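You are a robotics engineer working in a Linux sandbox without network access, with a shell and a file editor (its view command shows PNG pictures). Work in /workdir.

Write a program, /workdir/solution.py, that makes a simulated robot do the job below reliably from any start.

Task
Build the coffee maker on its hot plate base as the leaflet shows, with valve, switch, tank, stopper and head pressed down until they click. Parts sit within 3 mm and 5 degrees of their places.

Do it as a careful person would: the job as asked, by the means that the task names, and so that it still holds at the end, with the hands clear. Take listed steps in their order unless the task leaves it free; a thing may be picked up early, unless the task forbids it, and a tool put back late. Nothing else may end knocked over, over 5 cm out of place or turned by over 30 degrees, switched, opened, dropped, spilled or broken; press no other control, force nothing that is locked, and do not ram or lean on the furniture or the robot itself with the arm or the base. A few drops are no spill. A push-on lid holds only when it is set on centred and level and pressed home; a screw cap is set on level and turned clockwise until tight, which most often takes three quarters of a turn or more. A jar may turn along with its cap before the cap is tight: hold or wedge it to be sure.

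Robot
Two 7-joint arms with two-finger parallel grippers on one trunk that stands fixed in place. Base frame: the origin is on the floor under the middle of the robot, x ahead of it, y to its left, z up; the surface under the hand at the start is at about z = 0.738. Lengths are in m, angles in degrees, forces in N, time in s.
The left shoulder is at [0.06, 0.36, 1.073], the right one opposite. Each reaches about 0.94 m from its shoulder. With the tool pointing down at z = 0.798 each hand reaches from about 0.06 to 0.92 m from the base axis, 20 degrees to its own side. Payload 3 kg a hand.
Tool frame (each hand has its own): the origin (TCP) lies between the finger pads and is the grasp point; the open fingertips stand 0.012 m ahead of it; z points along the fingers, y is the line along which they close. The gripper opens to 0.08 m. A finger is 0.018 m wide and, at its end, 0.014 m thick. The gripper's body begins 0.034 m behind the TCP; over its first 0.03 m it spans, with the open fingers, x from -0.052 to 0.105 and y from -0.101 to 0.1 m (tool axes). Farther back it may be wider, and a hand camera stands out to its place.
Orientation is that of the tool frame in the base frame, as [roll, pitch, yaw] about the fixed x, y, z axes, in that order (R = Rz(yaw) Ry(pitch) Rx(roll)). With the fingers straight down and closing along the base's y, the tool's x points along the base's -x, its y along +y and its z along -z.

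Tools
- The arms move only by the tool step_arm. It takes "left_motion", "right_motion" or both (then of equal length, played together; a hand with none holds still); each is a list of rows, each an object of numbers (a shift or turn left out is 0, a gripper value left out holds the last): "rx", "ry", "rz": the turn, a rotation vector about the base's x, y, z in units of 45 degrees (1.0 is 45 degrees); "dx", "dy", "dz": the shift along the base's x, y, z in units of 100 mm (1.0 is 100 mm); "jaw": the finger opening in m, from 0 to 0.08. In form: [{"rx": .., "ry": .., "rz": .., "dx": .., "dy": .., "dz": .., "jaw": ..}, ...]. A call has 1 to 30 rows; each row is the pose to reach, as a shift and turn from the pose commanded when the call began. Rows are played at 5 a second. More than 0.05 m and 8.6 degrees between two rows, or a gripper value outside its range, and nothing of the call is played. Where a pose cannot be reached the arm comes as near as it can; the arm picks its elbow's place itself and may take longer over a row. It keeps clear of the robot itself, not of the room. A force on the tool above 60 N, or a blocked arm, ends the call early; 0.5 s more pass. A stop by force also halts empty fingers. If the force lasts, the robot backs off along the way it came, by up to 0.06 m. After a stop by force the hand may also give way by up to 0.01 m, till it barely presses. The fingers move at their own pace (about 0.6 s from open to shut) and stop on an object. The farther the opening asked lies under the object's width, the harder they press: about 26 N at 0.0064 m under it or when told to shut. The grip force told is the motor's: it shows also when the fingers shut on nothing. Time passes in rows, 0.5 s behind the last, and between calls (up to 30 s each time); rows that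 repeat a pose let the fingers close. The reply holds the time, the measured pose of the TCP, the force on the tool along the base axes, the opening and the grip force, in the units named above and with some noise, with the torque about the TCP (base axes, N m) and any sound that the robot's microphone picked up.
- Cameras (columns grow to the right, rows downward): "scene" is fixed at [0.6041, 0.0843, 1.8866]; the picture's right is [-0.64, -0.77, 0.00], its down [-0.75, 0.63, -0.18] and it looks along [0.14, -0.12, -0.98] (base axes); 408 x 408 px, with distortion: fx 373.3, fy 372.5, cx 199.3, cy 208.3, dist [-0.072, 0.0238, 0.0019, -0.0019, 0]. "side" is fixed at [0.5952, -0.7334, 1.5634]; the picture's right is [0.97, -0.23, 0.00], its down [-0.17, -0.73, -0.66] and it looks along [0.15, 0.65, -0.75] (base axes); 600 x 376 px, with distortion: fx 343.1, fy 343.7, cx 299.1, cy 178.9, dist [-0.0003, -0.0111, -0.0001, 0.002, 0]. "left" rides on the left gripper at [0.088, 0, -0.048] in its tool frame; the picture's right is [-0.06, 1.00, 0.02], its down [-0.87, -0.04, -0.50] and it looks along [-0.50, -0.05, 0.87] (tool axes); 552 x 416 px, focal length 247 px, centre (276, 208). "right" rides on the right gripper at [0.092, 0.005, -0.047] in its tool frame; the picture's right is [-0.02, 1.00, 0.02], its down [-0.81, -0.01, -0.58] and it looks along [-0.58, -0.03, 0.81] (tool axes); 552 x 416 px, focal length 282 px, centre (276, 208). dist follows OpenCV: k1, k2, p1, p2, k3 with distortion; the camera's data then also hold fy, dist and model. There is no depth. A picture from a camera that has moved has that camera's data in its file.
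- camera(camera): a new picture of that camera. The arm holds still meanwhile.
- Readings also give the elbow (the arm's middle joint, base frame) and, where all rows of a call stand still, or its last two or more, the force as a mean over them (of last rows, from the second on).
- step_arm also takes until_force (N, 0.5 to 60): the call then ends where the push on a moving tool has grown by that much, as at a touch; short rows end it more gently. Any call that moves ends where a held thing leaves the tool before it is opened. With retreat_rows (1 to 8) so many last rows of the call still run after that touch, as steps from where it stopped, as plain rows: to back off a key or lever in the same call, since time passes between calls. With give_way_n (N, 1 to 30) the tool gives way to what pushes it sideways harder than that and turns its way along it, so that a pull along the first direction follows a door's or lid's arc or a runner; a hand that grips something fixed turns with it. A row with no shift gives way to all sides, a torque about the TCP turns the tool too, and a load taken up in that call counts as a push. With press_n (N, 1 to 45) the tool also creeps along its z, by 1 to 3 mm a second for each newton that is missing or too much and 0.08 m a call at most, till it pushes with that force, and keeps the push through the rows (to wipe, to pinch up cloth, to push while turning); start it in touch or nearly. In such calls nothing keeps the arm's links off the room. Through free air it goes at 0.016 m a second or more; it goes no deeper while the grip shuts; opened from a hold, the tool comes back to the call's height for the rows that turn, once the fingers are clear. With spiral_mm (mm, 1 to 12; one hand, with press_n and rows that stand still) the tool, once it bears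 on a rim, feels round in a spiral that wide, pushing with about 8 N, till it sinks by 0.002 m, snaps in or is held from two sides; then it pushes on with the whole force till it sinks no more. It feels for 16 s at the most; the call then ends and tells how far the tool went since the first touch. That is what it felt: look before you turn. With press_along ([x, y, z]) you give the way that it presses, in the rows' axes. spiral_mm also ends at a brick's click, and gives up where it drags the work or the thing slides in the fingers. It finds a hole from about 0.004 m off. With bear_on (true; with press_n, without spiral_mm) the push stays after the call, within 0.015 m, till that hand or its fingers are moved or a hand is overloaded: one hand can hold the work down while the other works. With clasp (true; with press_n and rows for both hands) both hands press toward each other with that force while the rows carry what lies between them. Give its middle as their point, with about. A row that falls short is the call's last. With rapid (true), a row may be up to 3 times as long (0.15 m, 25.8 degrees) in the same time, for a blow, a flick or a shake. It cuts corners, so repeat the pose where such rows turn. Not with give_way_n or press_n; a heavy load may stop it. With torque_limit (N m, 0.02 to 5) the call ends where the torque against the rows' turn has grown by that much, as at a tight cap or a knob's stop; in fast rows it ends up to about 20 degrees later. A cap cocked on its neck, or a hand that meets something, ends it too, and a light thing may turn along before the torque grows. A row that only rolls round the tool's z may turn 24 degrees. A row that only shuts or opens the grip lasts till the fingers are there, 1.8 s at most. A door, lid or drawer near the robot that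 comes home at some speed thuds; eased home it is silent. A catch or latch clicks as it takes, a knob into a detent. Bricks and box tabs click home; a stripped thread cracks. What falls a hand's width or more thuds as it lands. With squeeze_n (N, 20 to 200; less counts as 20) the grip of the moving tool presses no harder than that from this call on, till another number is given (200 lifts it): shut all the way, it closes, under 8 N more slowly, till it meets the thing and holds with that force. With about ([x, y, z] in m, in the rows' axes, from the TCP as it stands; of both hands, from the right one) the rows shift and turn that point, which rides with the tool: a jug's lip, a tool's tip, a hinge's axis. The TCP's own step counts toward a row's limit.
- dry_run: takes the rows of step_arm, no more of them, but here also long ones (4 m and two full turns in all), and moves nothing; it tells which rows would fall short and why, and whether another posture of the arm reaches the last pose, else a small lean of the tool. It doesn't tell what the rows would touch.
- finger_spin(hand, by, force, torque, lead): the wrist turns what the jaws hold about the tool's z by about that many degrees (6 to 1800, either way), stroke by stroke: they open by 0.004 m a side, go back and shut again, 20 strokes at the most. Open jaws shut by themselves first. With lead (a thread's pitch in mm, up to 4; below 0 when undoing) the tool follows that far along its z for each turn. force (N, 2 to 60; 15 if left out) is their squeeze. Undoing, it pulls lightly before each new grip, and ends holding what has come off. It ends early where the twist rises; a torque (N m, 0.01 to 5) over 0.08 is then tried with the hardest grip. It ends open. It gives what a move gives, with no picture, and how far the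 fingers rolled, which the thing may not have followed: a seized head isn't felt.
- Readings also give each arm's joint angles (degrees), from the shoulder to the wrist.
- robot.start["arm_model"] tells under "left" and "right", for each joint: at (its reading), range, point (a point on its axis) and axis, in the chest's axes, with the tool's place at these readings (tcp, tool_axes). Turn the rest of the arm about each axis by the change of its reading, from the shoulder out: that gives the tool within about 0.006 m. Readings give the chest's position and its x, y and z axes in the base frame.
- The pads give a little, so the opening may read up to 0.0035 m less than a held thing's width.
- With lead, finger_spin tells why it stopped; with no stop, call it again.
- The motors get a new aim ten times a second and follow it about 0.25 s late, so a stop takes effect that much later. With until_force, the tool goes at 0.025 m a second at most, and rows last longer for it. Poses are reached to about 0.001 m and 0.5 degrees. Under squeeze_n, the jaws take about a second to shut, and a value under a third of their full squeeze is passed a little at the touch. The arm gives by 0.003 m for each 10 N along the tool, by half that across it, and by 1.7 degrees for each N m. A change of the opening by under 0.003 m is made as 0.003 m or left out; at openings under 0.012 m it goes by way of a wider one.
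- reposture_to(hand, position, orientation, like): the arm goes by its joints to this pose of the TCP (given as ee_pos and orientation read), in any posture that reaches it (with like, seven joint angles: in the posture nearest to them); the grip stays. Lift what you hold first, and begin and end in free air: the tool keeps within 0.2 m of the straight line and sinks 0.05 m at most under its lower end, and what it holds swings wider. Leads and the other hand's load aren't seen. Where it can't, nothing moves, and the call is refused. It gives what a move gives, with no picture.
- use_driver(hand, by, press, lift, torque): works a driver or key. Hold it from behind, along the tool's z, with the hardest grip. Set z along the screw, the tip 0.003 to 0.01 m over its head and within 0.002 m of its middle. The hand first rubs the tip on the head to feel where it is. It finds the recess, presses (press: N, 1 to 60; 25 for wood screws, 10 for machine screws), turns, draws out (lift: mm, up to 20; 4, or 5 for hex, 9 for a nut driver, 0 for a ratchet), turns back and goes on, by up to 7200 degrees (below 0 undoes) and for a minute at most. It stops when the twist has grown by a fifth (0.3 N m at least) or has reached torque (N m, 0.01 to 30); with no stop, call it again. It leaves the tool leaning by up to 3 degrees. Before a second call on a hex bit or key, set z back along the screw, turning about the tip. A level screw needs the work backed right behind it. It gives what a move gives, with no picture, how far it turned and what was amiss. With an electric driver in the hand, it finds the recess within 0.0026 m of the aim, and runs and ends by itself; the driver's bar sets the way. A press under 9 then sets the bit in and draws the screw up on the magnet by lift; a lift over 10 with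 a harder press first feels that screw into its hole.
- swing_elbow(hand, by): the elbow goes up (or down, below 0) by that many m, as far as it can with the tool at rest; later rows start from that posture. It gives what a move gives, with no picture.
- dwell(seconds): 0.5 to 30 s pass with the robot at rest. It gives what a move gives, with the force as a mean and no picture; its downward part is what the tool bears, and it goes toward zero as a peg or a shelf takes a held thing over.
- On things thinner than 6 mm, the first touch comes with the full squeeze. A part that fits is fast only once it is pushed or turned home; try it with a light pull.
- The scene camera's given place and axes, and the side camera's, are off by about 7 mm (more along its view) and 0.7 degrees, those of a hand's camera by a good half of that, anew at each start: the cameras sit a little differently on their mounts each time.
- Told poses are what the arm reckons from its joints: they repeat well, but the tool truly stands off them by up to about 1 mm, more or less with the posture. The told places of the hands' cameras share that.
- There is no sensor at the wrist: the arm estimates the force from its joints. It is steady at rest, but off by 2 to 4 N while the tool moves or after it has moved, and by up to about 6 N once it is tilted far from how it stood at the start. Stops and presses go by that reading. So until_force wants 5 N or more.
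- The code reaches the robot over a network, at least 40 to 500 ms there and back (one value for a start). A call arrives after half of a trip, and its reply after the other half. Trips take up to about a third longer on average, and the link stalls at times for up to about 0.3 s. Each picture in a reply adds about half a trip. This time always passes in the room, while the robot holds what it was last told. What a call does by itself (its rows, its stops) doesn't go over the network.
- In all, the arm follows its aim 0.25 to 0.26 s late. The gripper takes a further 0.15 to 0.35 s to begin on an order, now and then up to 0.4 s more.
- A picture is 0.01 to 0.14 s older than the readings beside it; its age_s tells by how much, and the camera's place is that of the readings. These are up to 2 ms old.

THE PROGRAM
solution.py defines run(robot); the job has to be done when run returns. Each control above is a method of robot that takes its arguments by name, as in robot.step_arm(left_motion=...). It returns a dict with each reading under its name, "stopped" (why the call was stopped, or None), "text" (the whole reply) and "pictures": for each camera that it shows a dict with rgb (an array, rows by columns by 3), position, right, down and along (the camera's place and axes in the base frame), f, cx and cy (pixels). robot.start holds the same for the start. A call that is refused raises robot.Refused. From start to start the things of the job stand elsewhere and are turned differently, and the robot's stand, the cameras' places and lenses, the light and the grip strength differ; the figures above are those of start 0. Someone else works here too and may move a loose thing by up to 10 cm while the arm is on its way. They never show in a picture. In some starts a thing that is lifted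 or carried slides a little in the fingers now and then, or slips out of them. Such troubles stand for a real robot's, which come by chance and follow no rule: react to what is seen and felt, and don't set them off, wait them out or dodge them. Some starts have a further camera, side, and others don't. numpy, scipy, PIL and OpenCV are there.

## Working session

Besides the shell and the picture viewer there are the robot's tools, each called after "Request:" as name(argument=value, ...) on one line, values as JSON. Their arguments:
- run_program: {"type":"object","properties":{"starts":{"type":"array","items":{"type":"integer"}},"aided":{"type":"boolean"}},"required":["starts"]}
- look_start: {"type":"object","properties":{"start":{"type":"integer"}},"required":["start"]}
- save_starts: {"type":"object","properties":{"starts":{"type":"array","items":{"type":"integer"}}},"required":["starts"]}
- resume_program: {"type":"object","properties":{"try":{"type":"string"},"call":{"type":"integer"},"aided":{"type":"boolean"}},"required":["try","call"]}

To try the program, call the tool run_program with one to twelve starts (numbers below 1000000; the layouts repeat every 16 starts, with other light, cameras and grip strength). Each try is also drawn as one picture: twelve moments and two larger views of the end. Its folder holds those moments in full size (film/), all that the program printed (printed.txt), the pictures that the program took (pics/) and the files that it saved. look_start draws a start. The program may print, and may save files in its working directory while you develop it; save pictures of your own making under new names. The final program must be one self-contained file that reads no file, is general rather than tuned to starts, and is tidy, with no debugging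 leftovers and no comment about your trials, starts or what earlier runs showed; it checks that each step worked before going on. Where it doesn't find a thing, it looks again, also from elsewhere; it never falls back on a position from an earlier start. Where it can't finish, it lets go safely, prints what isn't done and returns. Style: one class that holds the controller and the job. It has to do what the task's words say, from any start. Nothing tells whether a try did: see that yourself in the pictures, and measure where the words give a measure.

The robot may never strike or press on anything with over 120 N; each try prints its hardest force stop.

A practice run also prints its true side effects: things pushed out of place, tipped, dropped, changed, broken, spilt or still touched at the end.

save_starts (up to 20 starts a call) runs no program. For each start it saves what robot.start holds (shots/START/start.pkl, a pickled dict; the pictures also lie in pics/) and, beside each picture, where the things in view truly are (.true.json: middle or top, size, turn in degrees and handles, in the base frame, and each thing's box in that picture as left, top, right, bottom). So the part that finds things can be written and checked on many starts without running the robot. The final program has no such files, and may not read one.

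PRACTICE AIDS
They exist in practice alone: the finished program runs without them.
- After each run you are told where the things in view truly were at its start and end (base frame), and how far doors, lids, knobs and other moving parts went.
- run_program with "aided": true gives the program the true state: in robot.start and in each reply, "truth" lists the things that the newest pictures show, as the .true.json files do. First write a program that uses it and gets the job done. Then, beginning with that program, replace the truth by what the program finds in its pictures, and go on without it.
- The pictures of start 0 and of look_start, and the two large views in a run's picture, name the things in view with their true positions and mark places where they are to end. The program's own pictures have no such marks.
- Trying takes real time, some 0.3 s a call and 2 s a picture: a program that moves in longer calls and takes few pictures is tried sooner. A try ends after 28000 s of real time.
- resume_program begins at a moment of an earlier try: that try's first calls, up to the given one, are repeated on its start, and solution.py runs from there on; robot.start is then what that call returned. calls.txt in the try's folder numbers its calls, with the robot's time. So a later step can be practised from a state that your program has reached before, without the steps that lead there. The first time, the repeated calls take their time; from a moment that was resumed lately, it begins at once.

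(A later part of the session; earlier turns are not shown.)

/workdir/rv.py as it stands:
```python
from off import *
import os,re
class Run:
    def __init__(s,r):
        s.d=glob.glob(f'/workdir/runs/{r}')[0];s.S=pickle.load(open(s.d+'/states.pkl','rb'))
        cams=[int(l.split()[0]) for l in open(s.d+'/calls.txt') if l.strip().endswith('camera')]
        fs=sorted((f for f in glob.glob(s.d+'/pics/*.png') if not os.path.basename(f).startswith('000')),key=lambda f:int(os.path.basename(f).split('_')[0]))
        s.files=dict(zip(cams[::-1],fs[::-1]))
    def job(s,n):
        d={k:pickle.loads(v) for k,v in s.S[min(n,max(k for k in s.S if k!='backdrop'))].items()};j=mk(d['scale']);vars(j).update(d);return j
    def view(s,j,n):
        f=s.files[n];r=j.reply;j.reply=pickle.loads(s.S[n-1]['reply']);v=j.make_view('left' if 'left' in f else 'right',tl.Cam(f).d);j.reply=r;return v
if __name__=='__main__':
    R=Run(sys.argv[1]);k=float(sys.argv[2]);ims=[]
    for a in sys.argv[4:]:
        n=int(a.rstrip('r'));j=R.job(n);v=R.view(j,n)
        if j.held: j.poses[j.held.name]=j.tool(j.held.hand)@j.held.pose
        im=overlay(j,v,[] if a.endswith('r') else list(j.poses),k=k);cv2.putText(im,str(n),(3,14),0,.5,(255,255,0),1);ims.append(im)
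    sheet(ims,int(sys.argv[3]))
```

```bash
cd /workdir && cat src/b_vision.py; cat t31.py; cat chk.py; tail -8 ends.txt
```

```text
    # ------------------------------------------------------------------ geometry

    @staticmethod
    def shift(x=0.0, y=0.0, z=0.0):
        pose = np.eye(4)
        pose[:3, 3] = x, y, z
        return pose

    @staticmethod
    def turn(x=0.0, y=0.0, z=0.0):
        pose = np.eye(4)
        pose[:3, :3] = cv2.Rodrigues(np.radians([x, y, z]).astype(float))[0]
        return pose

    @staticmethod
    def apply(pose, points):
        return np.asarray(points, float) @ pose[:3, :3].T + pose[:3, 3]

    @staticmethod
    def rotation(pose):
        return Rotation.from_matrix(pose[:3, :3]).as_rotvec(degrees=True)

    @staticmethod
    def yaw(pose):
        return np.degrees(np.arctan2(pose[1, 0], pose[0, 0]))

    @staticmethod
    def tilt(pose):
        return np.degrees(np.arccos(np.clip(pose[2, 2], -1, 1)))

    @staticmethod
    def unit(vectors):
        return vectors / (np.linalg.norm(vectors, axis=-1, keepdims=True) + 1e-12)

    # ------------------------------------------------------------------ models

    @staticmethod
    def primitives(solids):
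        """Splits solids into boxes (colour, low, high) and cone bands (colour, x, y, r0, z0, r1, z1)."""
        boxes, bands = [], []
        for kind, colour, *size in solids:
            colour = list(COLOURS).index(colour)
            if kind == 'lathe':
                bands += [(colour, *size[0], *a, *b) for a, b in zip(size[1], size[1][1:])]
                continue
            (x0, x1), (y0, y1), (z0, z1) = size[:3]
            w = size[3] if len(size) > 3 else 0
            spans = [(x0, x1, y0, y1)]
            if kind == 'frame':
                spans = [(x0, x1, y0, y0 + w), (x0, x1, y1 - w, y1),
                         (x0, x0 + w, y0 + w, y1 - w), (x1 - w, x1, y0 + w, y1 - w)]
            elif w:
                spans = [(x0, x1, y0 + w, y1 - w), (x0 + w, x1 - w, y0, y1)]
                for x, y in product((x0 + w, x1 - w), (y0 + w, y1 - w)):
                    bands += [(colour, x, y, w, z0, w, z1), (colour, x, y, w, z1, 0, z1)]
            boxes += [(colour, a, c, z0, b, d, z1) for a, b, c, d in spans]
        return np.array(boxes, float).reshape(-1, 7), np.array(bands, float).reshape(-1, 7)

    @staticmethod
    def spread(length, gap):
        """Fractions that divide a length into pieces of about the given size."""
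        count = max(1, int(length / gap + 0.537))
        return (np.arange(count) + 0.5) / count

    def build_model(self, solids, scale=1.0):
        """A model holds its primitives, samples along their edges and a cloud on their surface."""
        boxes, bands = self.primitives(solids)
        boxes[:, 1:] *= scale
        bands[:, 1:] *= scale
        edges, cloud = [], []
        for index, (colour, *corners) in enumerate(boxes):
            low, high = np.reshape(corners, (2, 3))
            for axis, pick in product(range(3), product((0, 1), repeat=2)):
                along = self.spread(high[axis] - low[axis], 1.0)
                at = np.tile(np.insert(np.array(pick, float), axis, 0), (len(along), 1))
                at[:, axis] = along
                edges.append(np.c_[low + at * (high - low), np.tile([*np.eye(3)[axis], index], (len(at), 1))])
            grid = np.array(list(product(*[np.linspace(0, 1, int(s / 5) + 2) for s in high - low])))
            grid = grid[((grid == 0) | (grid == 1)).any(1)]
            cloud.append(np.c_[low + grid * (high - low), np.full(len(grid), colour)])
        for index, (colour, x, y, r0, z0, r1, z1) in enumerate(bands, len(boxes)):
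            for r, z in ((r0, z0), (r1, z1)):
                a = 2 * np.pi * self.spread(2 * np.pi * r, 1.0)
                edges.append(np.c_[x + r * np.cos(a), y + r * np.sin(a), z + 0 * a,
                                   -np.sin(a), np.cos(a), 0 * a, index + 0 * a])
            for r, z in np.linspace((r0, z0), (r1, z1), int(np.hypot(r1 - r0, z1 - z0) / 5) + 2):
                a = 2 * np.pi * self.spread(2 * np.pi * r, 4.0)
                cloud.append(np.c_[x + r * np.cos(a), y + r * np.sin(a), z + 0 * a, colour + 0 * a])
        cloud = np.vstack(cloud)
        low, high = cloud[:, :3].min(0), cloud[:, :3].max(0)
        return Record(boxes=boxes, bands=bands, edges=np.vstack(edges), cloud=cloud[:, :3], low=low, high=high,
                      colours=np.r_[boxes[:, 0], bands[:, 0]].astype(int), main=solids[0][1],
                      body=cloud[cloud[:, 3] == list(COLOURS).index(solids[0][1]), :3],
                      centre=(low + high) / 2, radius=np.linalg.norm(high - low) / 2)

    def set_scale(self, scale):
        self.scale = scale
        self.models = {name: self.build_model(solids, 1.0 if name in ('finger', 'palm') else scale)
                       for name, solids in SHAPES.items()}

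    @staticmethod
    def hit_boxes(low, high, origin, rays):
        """The distance along each ray to each box; infinite where it misses."""
        near, far = -np.inf, np.inf
        for axis in range(3):
            slope = 1 / (rays[:, axis, None] + 1e-12)
            a, b = (low[:, axis] - origin[axis]) * slope, (high[:, axis] - origin[axis]) * slope
            near, far = np.maximum(near, np.minimum(a, b)), np.minimum(far, np.maximum(a, b))
        return np.where((near <= far) & (far > 0), near, np.inf)

    @staticmethod
    def hit_bands(bands, origin, rays):
        _, x, y, r0, z0, r1, z1 = bands.T
        dx, dy, dz = rays.T[:, :, None]
        ox, oy, oz = origin[0] - x, origin[1] - y, origin[2]
        flat = np.abs(z1 - z0) < 0.01
        slope = np.where(flat, 0, r1 - r0) / np.where(flat, 1, z1 - z0)
        radius = r0 + slope * (oz - z0)
        a = dx * dx + dy * dy - (slope * dz) ** 2 + 1e-12
        b = ox * dx + oy * dy - radius * slope * dz
        square = b * b - a * (ox * ox + oy * oy - radius ** 2)
        root = np.sqrt(np.maximum(square, 0))
        t = (z0 - oz) / (dz + 1e-12)
        r = np.hypot(ox + t * dx, oy + t * dy)
        best = np.where(flat & (t > 0) & ((r - r0) * (r - r1) <= 0), t, np.inf)
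        for t in ((-b - root) / a, (-b + root) / a):
            z = oz + t * dz
            best = np.where(~flat & (square > 0) & (t > 0) & (t < best) & ((z - z0) * (z - z1) <= 0), t, best)
        return best

    def cast(self, things, origin, rays):
        """For each ray the colour that it meets, and which primitive of the first thing (else -1)."""
        depth = np.where(rays[:, 2] < 0, (self.table - 1 - origin[2]) / (rays[:, 2] - 1e-12), np.inf)
        colour = np.where(depth < 3000, TABLE, UNKNOWN)
        depth = np.full(len(rays), np.inf)
        primitive = np.full(len(rays), -1)
        for number, (name, pose) in enumerate(things):
            model = self.models[name]
            start, local = (origin - pose[:3, 3]) @ pose[:3, :3], rays @ pose[:3, :3]
            near = np.flatnonzero(self.hit_boxes(model.low[None] - 1, model.high[None] + 1, start, local)[:, 0] < depth)
            if not len(near):
                continue
            hits = np.c_[self.hit_boxes(model.boxes[:, 1:4], model.boxes[:, 4:], start, local[near]),
                         self.hit_bands(model.bands, start, local[near])]
            first, distance = hits.argmin(1), hits.min(1)
            closer = distance < depth[near]
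            near, first = near[closer], first[closer]
            depth[near], colour[near] = distance[closer], model.colours[first]
            primitive[near] = first if number == 0 else -1
        return colour, primitive

    def edge_samples(self, model, eye):
        """The model's fixed edges and the outlines of its round faces as seen from a point."""
        samples = [model.edges]
        for index, (_, x, y, r0, z0, r1, z1) in enumerate(model.bands, len(model.boxes)):
            if abs(z1 - z0) < 1:
                continue
            cosine = (r0 + (r1 - r0) / (z1 - z0) * (eye[2] - z0)) / (np.hypot(eye[0] - x, eye[1] - y) + 1e-9)
            for side in (-1, 1) if abs(cosine) < 1 else ():
                a = np.arctan2(eye[1] - y, eye[0] - x) + side * np.arccos(cosine)
                p, q = (np.array([x + r * np.cos(a), y + r * np.sin(a), z]) for r, z in ((r0, z0), (r1, z1)))
                along = self.spread(np.linalg.norm(q - p), 1.0)[:, None]
                samples.append(np.c_[p + along * (q - p), np.tile([*self.unit(q - p), index], (len(along), 1))])
        return np.vstack(samples)

    # ------------------------------------------------------------------ pictures

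    def make_view(self, camera, data):
        told = self.shift(*np.asarray(data['position']) * 1000)
        told[:3, :3] = Rotation.from_matrix(np.array([data['right'], data['down'], data['along']]).T).as_matrix()
        tools = {hand: self.tool(hand) for hand in SIDES}
        self.brackets.setdefault(camera, []).append(inv(told) @ tools[camera])
        tools[camera] = told @ np.median(self.brackets[camera], axis=0)
        hands = []
        for hand, tool in tools.items():
            half = self.width(hand) / 2
            hands += [('finger', tool @ self.turn(z=a) @ self.shift(y=half)) for a in (0, 180)]
            hands += [('palm', tool)] if hand != camera else []
        if self.held:
            hands.append((self.held.name, tools[self.held.hand] @ self.held.pose))
        return Record(camera=camera, told=told, f=data['f'], centre=np.array([data['cx'], data['cy']]) - 0.5,
                      rgb=np.asarray(data['rgb'])[..., :3].astype(np.float32), hands=hands, tool=tools[camera],
                      opening=self.width(camera), tints=None)

    def eye(self, view):
        return view.told @ self.mounts[view.camera]

    def project(self, view, points):
        """Pixel positions of points, and whether they lie in the picture."""
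        local = self.apply(inv(self.eye(view)), points)
        pixels = local[..., :2] / np.maximum(local[..., 2:], 1.0) * view.f + view.centre
        return pixels, (local[..., 2] > 25) & (np.abs(pixels - view.centre) < view.centre - 4).all(-1)

    def rays(self, view, pixels):
        return self.unit(np.c_[(pixels - view.centre) / view.f, np.ones(len(pixels))]) @ self.eye(view)[:3, :3].T

    @staticmethod
    def sample(image, pixels):
        pixels = np.clip(pixels, -10, 2000).astype(np.float32)
        return cv2.remap(image, pixels[..., 0], pixels[..., 1], cv2.INTER_LINEAR, borderMode=cv2.BORDER_REPLICATE)

    def expected_edges(self, view, name, poses, gap=2.5):
        """Points of a thing at which the view should show a change of colour, with normal and change."""
        model, pose, origin = self.models[name], poses[name], self.eye(view)[:3, 3]
        samples = self.edge_samples(model, (origin - pose[:3, 3]) @ pose[:3, :3])
        distance = np.linalg.norm(self.apply(pose, model.centre) - origin)
        gap *= np.clip(model.radius / 50, 0.5, 1.6)
        ids = np.arange(0, len(samples), max(1, round(gap * distance / view.f)))
        points = self.apply(pose, samples[ids, :3])
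        pixels, keep = self.project(view, points)
        tangent = self.project(view, points + samples[ids, 3:6] @ pose[:3, :3].T)[0] - pixels
        normals = self.unit(tangent)[:, ::-1] * (1, -1)
        keep &= np.linalg.norm(tangent, axis=1) > 0.2 * view.f / distance
        things = [(name, pose)] + [item for item in [*poses.items(), *view.hands] if item[0] != name]

        def sides(offset):
            probes = np.r_[pixels[keep] - offset * normals[keep], pixels[keep] + offset * normals[keep]]
            return (a.reshape(2, -1) for a in self.cast(things, origin, self.rays(view, probes)))

        colours, primitive = sides(0.2)
        change = PALETTE[colours[1]] - PALETTE[colours[0]]
        real = ((primitive == samples[ids[keep], 6]).any(0) & (colours != UNKNOWN).all(0)
                & (np.linalg.norm(change, axis=1) > 18))
        keep[keep] = real
        clean = (next(sides(1.3)) == colours[:, real]).all(0)
        keep[keep] = clean
        return Record(ids=ids[keep], points=points[keep], normals=normals[keep], change=change[real][clean])

    def find_edges(self, view, pixels, edges, span):
        """How far along its normal each expected edge is found (pixels), and how distinct it is (0 to 1)."""
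        steps = np.arange(-np.ceil(span) - 1.5, np.ceil(span) + 1.6, 0.5)
        line = pixels[:, None] + steps[:, None] * edges.normals[:, None]
        tangent = (edges.normals[:, ::-1] * (1, -1))[:, None]
        strip = sum(self.sample(view.rgb, line + k * tangent) for k in (-1.1, 0, 1.1)) / 3
        slopes = (strip[:, 4:] + strip[:, 3:-1] - strip[:, 1:-3] - strip[:, :-4]) @ OPPONENT.T
        way = self.unit(edges.change)
        # Where only the hue is expected to change, a step in brightness counts either way.
        slope = np.einsum('nsc,nc->ns', slopes, way) + 0.7 * np.abs(slopes[..., 0]) * (np.abs(way[:, :1]) < 0.12)
        before, peak, after = slope[:, :-2], slope[:, 1:-1], slope[:, 2:]
        size = np.maximum(peak, 0) / np.linalg.norm(edges.change, axis=1)[:, None]
        rating = np.where((peak >= before) & (peak > after), size, 0) * np.exp(-(steps[3:-3] / span) ** 2)
        at = np.arange(len(pixels)), rating.argmax(1)
        bend = np.minimum(before[at] - 2 * peak[at] + after[at], -1e-6)
        offset = steps[3:-3][at[1]] + np.clip(0.25 * (before[at] - after[at]) / bend, -0.5, 0.5)
        offset += BLOOM * way[:, 0]
        distinct = np.clip(np.minimum(size[at] / 0.25, (peak[at] - 5) / 7), 0, 1)
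        return offset, distinct * (rating[at] > 0)

    def match(self, view, points, edges, span):
        """Finds edges near the given points, with the pixels that they move by per mm and per change of mount."""
        offset, distinct = self.find_edges(view, self.project(view, points)[0], edges, span)
        local = self.apply(inv(self.eye(view)), points)
        pull = np.c_[edges.normals, -(edges.normals * local[:, :2]).sum(1) / local[:, 2]] * view.f / local[:, 2:]
        blur = np.hypot(0.5, 0.3 * view.f / local[:, 2])
        weight = distinct / blur ** 2 / (1 + len(points) / 12)
        return Record(offset=offset, distinct=distinct, blur=blur, weight=weight, pull=pull @ self.eye(view)[:3, :3].T,
                      mount=-np.c_[pull, np.radians(np.cross(local, pull))])

    @staticmethod
    def solve(rows, matches, span, slack, total):
        """One robust least-squares step, and the share of the edges that agree with it."""
        rows, step = np.vstack(rows), np.zeros(len(slack))
        offsets, distinct, blur, weights = np.hstack([(m.offset, m.distinct, m.blur, m.weight) for m in matches])
        for width in (span, span / 2, span / 3):
            weighted = rows.T * (weights / (1 + ((offsets - rows @ step) / np.maximum(width, 1.5 * blur)) ** 2) ** 2)
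            step = np.linalg.solve(weighted @ rows + np.diag(slack ** -2), weighted @ offsets - total / slack ** 2)
        return step, float(np.mean(distinct * (np.abs(offsets - rows @ step) < 2 * blur)))

    def fit(self, guess, views, slack, frame=None, spans=(7, 4, 2.5)):
        """Moves the guessed things as one body till their edges lie on those in the views.

        slack tells how far (mm, degrees) they may be off along and about the axes of the frame.
        The score is the share of the expected edges that is there.
        """
        first = next(iter(guess))
        frame = self.shift(*guess[first][:3, 3]) if frame is None else frame
        slack = np.r_[slack, VIEW_DOUBT * len(views)] + 1e-4
        total, poses, axes = np.zeros(len(slack)), dict(guess), frame[:3, :3]
        score = count = 0
        for span in spans:
            scene = {**self.poses, **poses}
            sets = [(view, self.expected_edges(view, name, scene)) for view in views for name in poses]
            sets = [(view, edges) for view, edges in sets if len(edges.points)]
            count = sum(len(edges.points) for _, edges in sets)
            if count < 8:
                return Record(poses=poses, pose=poses[first], score=0.0, count=count)
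            for _ in range(4):
                pivot = frame[:3, 3] + axes @ total[:3]
                matches = [self.match(view, edges.points, edges, span) for view, edges in sets]
                rows = []
                for match, (view, edges) in zip(matches, sets):
                    spin = np.radians(np.cross(edges.points - pivot, match.pull))
                    sway = np.radians(np.cross(edges.points - view.tool[:3, 3], match.pull))
                    doubts = [np.c_[match.pull[:, 2], sway[:, :2]] * (other is view) for other in views]
                    rows.append(np.hstack([match.pull @ axes, spin @ axes, *doubts]))
                step, score = self.solve(rows, matches, span, slack, total)
                total[:6] += step[:6]
                change = self.shift(*pivot + axes @ step[:3]) @ self.turn(*axes @ step[3:6]) @ self.shift(*-pivot)
                poses = {name: change @ pose for name, pose in poses.items()}
                for _, edges in sets:
                    edges.points = self.apply(change, edges.points)
        return Record(poses=poses, pose=poses[first], score=score, count=count)

    def pad_edges(self, view):
        """The edges of the dark finger pads, which show how the camera sits on the hand."""
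        points, normals = [], []
        for side, ends in product((1, -1), PAD_EDGES):
            line = self.apply(view.tool, (np.linspace(*ends, 5) + (0, view.opening / 2, 0)) * (1, side, 1))
            pixels = self.project(view, line)[0]
            points += list(line)
            normals += [side * self.unit(pixels[-1] - pixels[0])[::-1] * (1, -1)] * len(line)
        darker = np.tile([-100, 0, 0], (len(points), 1))
        return Record(points=np.array(points), normals=np.array(normals), change=darker)

    def calibrate(self, views, names, spans):
        """Fits the cameras' mounts, the table's height and the parts' size, along with the parts' places."""
        slack = np.r_[np.tile([4, 4, 5, 0.4, 0.4, 0.4], 2), 8, 0.03, np.tile([5, 5, 3], len(names))]
        total, score = np.zeros(len(slack)), 0
        for span in spans:
            rows, matches = [], []
            for view, name in product(views, [None] + names):
                edges = self.expected_edges(view, name, self.poses) if name else self.pad_edges(view)
                if not len(edges.points):
                    continue
                match = self.match(view, edges.points, edges, span)
                row = np.zeros((len(edges.points), len(slack)))
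                row[:, :12] = np.hstack([match.mount * (hand == view.camera) for hand in SIDES])
                if name:
                    lever, at = edges.points - self.poses[name][:3, 3], 14 + 3 * names.index(name)
                    row[:, 12], row[:, 13] = match.pull[:, 2], (match.pull * lever).sum(1)
                    row[:, at:at + 3] = np.c_[match.pull[:, :2], np.radians(np.cross(lever, match.pull)[:, 2])]
                rows.append(row)
                matches.append(match)
            step, score = self.solve(rows, matches, span, slack, total)
            total += step
            for hand, change in zip(SIDES, step[:12].reshape(2, 6)):
                self.mounts[hand] = self.mounts[hand] @ self.shift(*change[:3]) @ self.turn(*change[3:])
            self.table += step[12]
            self.set_scale(self.scale * (1 + step[13]))
            self.poses = {name: self.shift(z=step[12]) @ pose for name, pose in self.poses.items()}
            for name, (x, y, turn) in zip(names, step[14:].reshape(-1, 3)):
                self.poses[name] = self.shift(x, y) @ self.poses[name] @ self.turn(z=turn)
        return score

from rv import *
import re
name=sys.argv[1];E=[]
for d in sorted(sum([glob.glob(f'runs/{p}*') for p in sys.argv[2:]],[])):
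    L=open(d+'/log.txt').read().split('\n');R=None
    for l in L:
        if l.startswith('>') and f' review {name} ' in l:
            n=int(l.split()[1]);a,b=[np.array(x.split(),float) for x in re.findall(r'\[(.*?)\]',l)]
            if b[2]>3: continue
            R=R or Run(d[5:]);cams=[c for c in sorted(R.files) if c<=n][-2:]
            j=R.job(n-1);vs=[R.view(j,c) for c in cams];j.inspect=lambda *a:vs
            j.review('left',name);o=(inv(j.seat(name))@j.poses[name])[:3,3];on=PARTS[name].on
            h=(inv(j.seat(on))@j.poses[on])[:2,3] if on in PARTS else 0
            print(d[5:],n,'seen',o.round(1),'carrier',np.round(h,1),'true',b[:2]);E.append(np.r_[o[:2]-b[:2],o[:2]+h-b[:2]])
print(np.mean(E,0),np.std(E,0))
# chk.py [starts] : offsets of the reported true end places (ends.txt, mm) from the seats on the base
from off import *
from scipy.optimize import least_squares
N='base tube jug cone mesh arm cover valve switch tank stopper head'.split();j=mk()
j.poses={'base':np.eye(4)}
for m in PARTS: j.poses[m]=j.seat(m)
C=np.array([j.apply(j.poses[n],j.models[n].centre) for n in N]);C-=C[0]
for l in open('ends.txt'):
    s,r=l.split(':')
    if sys.argv[1:] and s not in sys.argv[1:]: continue
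    R=[[float(x) for x in p.split()] for p in r.split(';')];P=np.array([p[:3] for p in R]);yaw=R[0][3]
    loc=j.apply(j.turn(z=-yaw),P-P[0]);k=np.nansum(loc*C)/np.nansum(C*C+0*loc);e=np.nan_to_num(loc-k*C);d=np.linalg.norm(e,axis=1)
    turn=max(abs((p[3]-yaw+180)%360-180) if n not in TWOFOLD else abs((p[3]-yaw+90)%180-90) for n,p in zip(N,R) if len(p)>3)
    print(s,'size %.3f'%k,'worst',*['%s %.1f'%(N[i],d[i]) for i in np.argsort(-d)[:3]],'| height %.1f'%abs(e[:,2]).max(),'| turn %.0f'%turn)
207: 737 -37 760 -68;713 23 855;757 -90 820 -68;751 -72 913;750 -72 915 -68;733 -27 950 -68;736 -36 967 -68;681 11 774;716 -133 771 -68;713 23 848 -68;750 -72 869;736 -36 938 -68
208: 695 -19 758 -118;726 38 852;668 -68 818 -118;678 -51 910;677 -52 912 -118;701 -9 946 -118;696 -17 963 -118;nan nan nan;610 -65 769 -118;726 38 845 -118;677 -51 866;696 -18 935 -118
210: 696 11 752 -54;658 63 846;728 -34 812 -54;718 -18 904;717 -18 906 -54;689 20 939 -54;695 13 957 -54;631 44 766;700 -85 764 -54;658 63 839 -54;717 -19 860;695 13 928 -54
211: 688 -70 757 -102;702 -6 852;676 -124 817 -102;681 -106 910;681 -106 912 -102;691 -58 946 -102;689 -68 963 -102;669 1 771;619 -137 769 -102;702 -6 845 -102;680 -106 865;689 -68 934 -102
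212: 726 38 768 -78;713 100 861;739 -18 827 -77;735 2 919;734 2 921 -78;724 49 955 -78;726 39 972 -77;680 93 781;691 -52 779 -78;713 100 855 -77;734 1 875;726 39 943 -78
213: 709 87 754 -104;726 152 852;695 29 816 -103;701 49 913;700 48 915 -104;712 98 951 -104;710 88 969 -104;691 161 768;635 18 765 -104;726 152 845 -104;699 49 867;710 88 939 -104
214: 682 6 758 -96;688 73 856;675 -50 820 -96;677 -32 916;677 -32 918 -96;683 18 953 -96;682 8 970 -96;653 76 773;619 -71 770 -95;688 73 849 -96;677 -30 870;681 8 941 -96
215: 721 78 752 -95;727 145 849;715 20 814 -95;718 41 908;718 41 910 -95;722 91 945 -96;722 80 963 -95;693 147 766;659 1 764 -95;727 144 842 -95;717 40 863;721 80 933 -95
```

```bash
cd /workdir && export OMP_NUM_THREADS=1 && python3 chk.py; timeout 550 python3 t31.py jug 036 038 042 044 2>&1 | tail -60
```

```text
200 size 1.014 worst mesh 1.9 stopper 1.3 switch 1.3 | height 0.8 | turn 0
201 size 0.969 worst mesh 3.0 stopper 2.1 cone 1.8 | height 1.0 | turn 0
202 size 1.002 worst arm 1.5 valve 1.2 cover 1.1 | height 0.7 | turn 1
203 size 1.019 worst valve 1.9 cone 1.8 mesh 1.8 | height 1.3 | turn 0
204 size 1.025 worst mesh 1.0 stopper 1.0 switch 0.9 | height 1.0 | turn 1
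205 size 0.976 worst mesh 1.1 cone 1.1 switch 1.0 | height 0.8 | turn 1
206 size 1.009 worst jug 1.6 mesh 1.6 stopper 1.4 | height 0.6 | turn 1
207 size 0.966 worst switch 1.6 jug 1.5 stopper 1.3 | height 0.4 | turn 0
208 size 0.958 worst cone 1.4 stopper 1.3 jug 1.2 | height 0.6 | turn 0
210 size 0.955 worst mesh 1.8 jug 1.5 cone 1.5 | height 1.1 | turn 0
211 size 0.962 worst jug 1.7 switch 1.4 mesh 1.4 | height 1.0 | turn 0
212 size 0.951 worst jug 1.6 cone 1.4 valve 1.1 | height 0.7 | turn 1
213 size 1.002 worst cone 1.5 switch 1.1 tank 1.0 | height 0.7 | turn 1
214 size 0.992 worst stopper 2.9 jug 2.6 valve 1.4 | height 0.7 | turn 1
215 size 0.983 worst mesh 1.5 cone 1.5 arm 1.5 | height 0.7 | turn 1
036_start144 204 seen [-0.6  0.5  0.2] carrier 0 true [0.3 1. ]
036_start144 275 seen [ 0.7 -0.7 -0.4] carrier 0 true [0.8 0.1]
036_start144 390 seen [ 0.8 -0.6 -0.2] carrier 0 true [0.8 0.1]
036_start145 203 seen [-0.4  0.2 -0. ] carrier 0 true [0.1 1.2]
036_start145 288 seen [-0.  -0.3 -0.1] carrier 0 true [-0.2  0.3]
036_start145 423 seen [0.3 0.3 0.3] carrier 0 true [0.1 1.2]
036_start146 222 seen [-1.4  0.1  0.7] carrier 0 true [-2.3  1.4]
036_start146 241 seen [-0.4  0.   0.7] carrier 0 true [-0.7  0.2]
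036_start146 348 seen [ 0.3 -0.8 -0.4] carrier 0 true [ 0.1 -0.3]
036_start146 524 seen [ 1.  -1.3  0.1] carrier 0 true [ 0.1 -0.3]
036_start147 206 seen [-0.9  0.  -0.5] carrier 0 true [-0.5 -1.3]
036_start147 313 seen [ 0.9 -1.  -0.8] carrier 0 true [ 0.7 -2.1]
036_start147 440 seen [ 0.7 -1.6 -0.5] carrier 0 true [ 0.3 -1.1]
036_start148 235 seen [-0.6 -0.4 -0.1] carrier 0 true [-0.3 -1.7]
036_start148 327 seen [-1.1 -0.4 -0.8] carrier 0 true [-0.3 -1.7]
036_start148 442 seen [-0.8 -0.9 -0.5] carrier 0 true [-0.3 -1.7]
036_start150 200 seen [-0.3  0.3 -0.6] carrier 0 true [0.7 0.2]
036_start150 269 seen [-0.   0.1 -0.9] carrier 0 true [-0.4  1.1]
036_start150 384 seen [ 0.2 -0.2 -1. ] carrier 0 true [-0.4  1.1]
036_start152 209 seen [-0.1  0.1 -0. ] carrier 0 true [ 0.3 -0. ]
036_start152 275 seen [-1.1 -0.1 -0.6] carrier 0 true [ 0.3 -0. ]
036_start152 441 seen [-1.   0.5 -0.6] carrier 0 true [ 0.3 -0. ]
036_start154 183 seen [-1.8  0.1 -0.1] carrier 0 true [-1.1  0. ]
036_start154 202 seen [-0.3 -0.3  0.1] carrier 0 true [-0.1 -1. ]
036_start154 270 seen [-0.7 -0.5 -0.8] carrier 0 true [-0.1  0. ]
036_start154 404 seen [-0.2 -1.  -0.7] carrier 0 true [-0.1  0. ]
038_start154 183 seen [-0.3  0.3 -0. ] carrier 0 true [ 0.9 -1. ]
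038_start154 251 seen [-0.5 -0.2 -0.7] carrier 0 true [ 0.9 -1. ]
038_start154 441 seen [-1.1 -1.4 -0.8] carrier 0 true [-0.1 -1. ]
038_start201 214 seen [ 0.3 -0.3  0.3] carrier 0 true [ 0.5 -0. ]
038_start201 301 seen [-1.  -0.1 -0.2] carrier 0 true [-0.5  0.3]
038_start201 475 seen [-1.3 -1.  -0.3] carrier 0 true [-0.5  0.3]
038_start202 202 seen [0.5 0.6 0.2] carrier 0 true [ 0.7 -0. ]
038_start202 269 seen [ 1.   0.9 -0.3] carrier 0 true [ 0.7 -0. ]
038_start202 421 seen [ 0.9 -0.6 -0. ] carrier 0 true [ 0.7 -0. ]
042_start209 185 seen [-0.5 -1.   0.6] carrier 0 true [-0.7 -0.7]
042_start209 254 seen [-0.  -1.1 -0.2] carrier 0 true [-0.7 -0.7]
042_start209 390 seen [-0.9 -1.5  0.2] carrier 0 true [-0.7 -0.7]
044_start210 186 seen [-0.3 -0.   0.2] carrier 0 true [-0.3  1.5]
044_start210 205 seen [ 0.1 -0.1  0.3] carrier 0 true [-0.1  0.1]
044_start210 271 seen [ 0.1 -0.3 -0.3] carrier 0 true [ 0.1 -0.3]
044_start210 386 seen [-0.8 -1.6  0.1] carrier 0 true [ 0.1 -0.3]
[-0.23 -0.19 -0.23 -0.19] [0.6  0.81 0.6  0.81]
```

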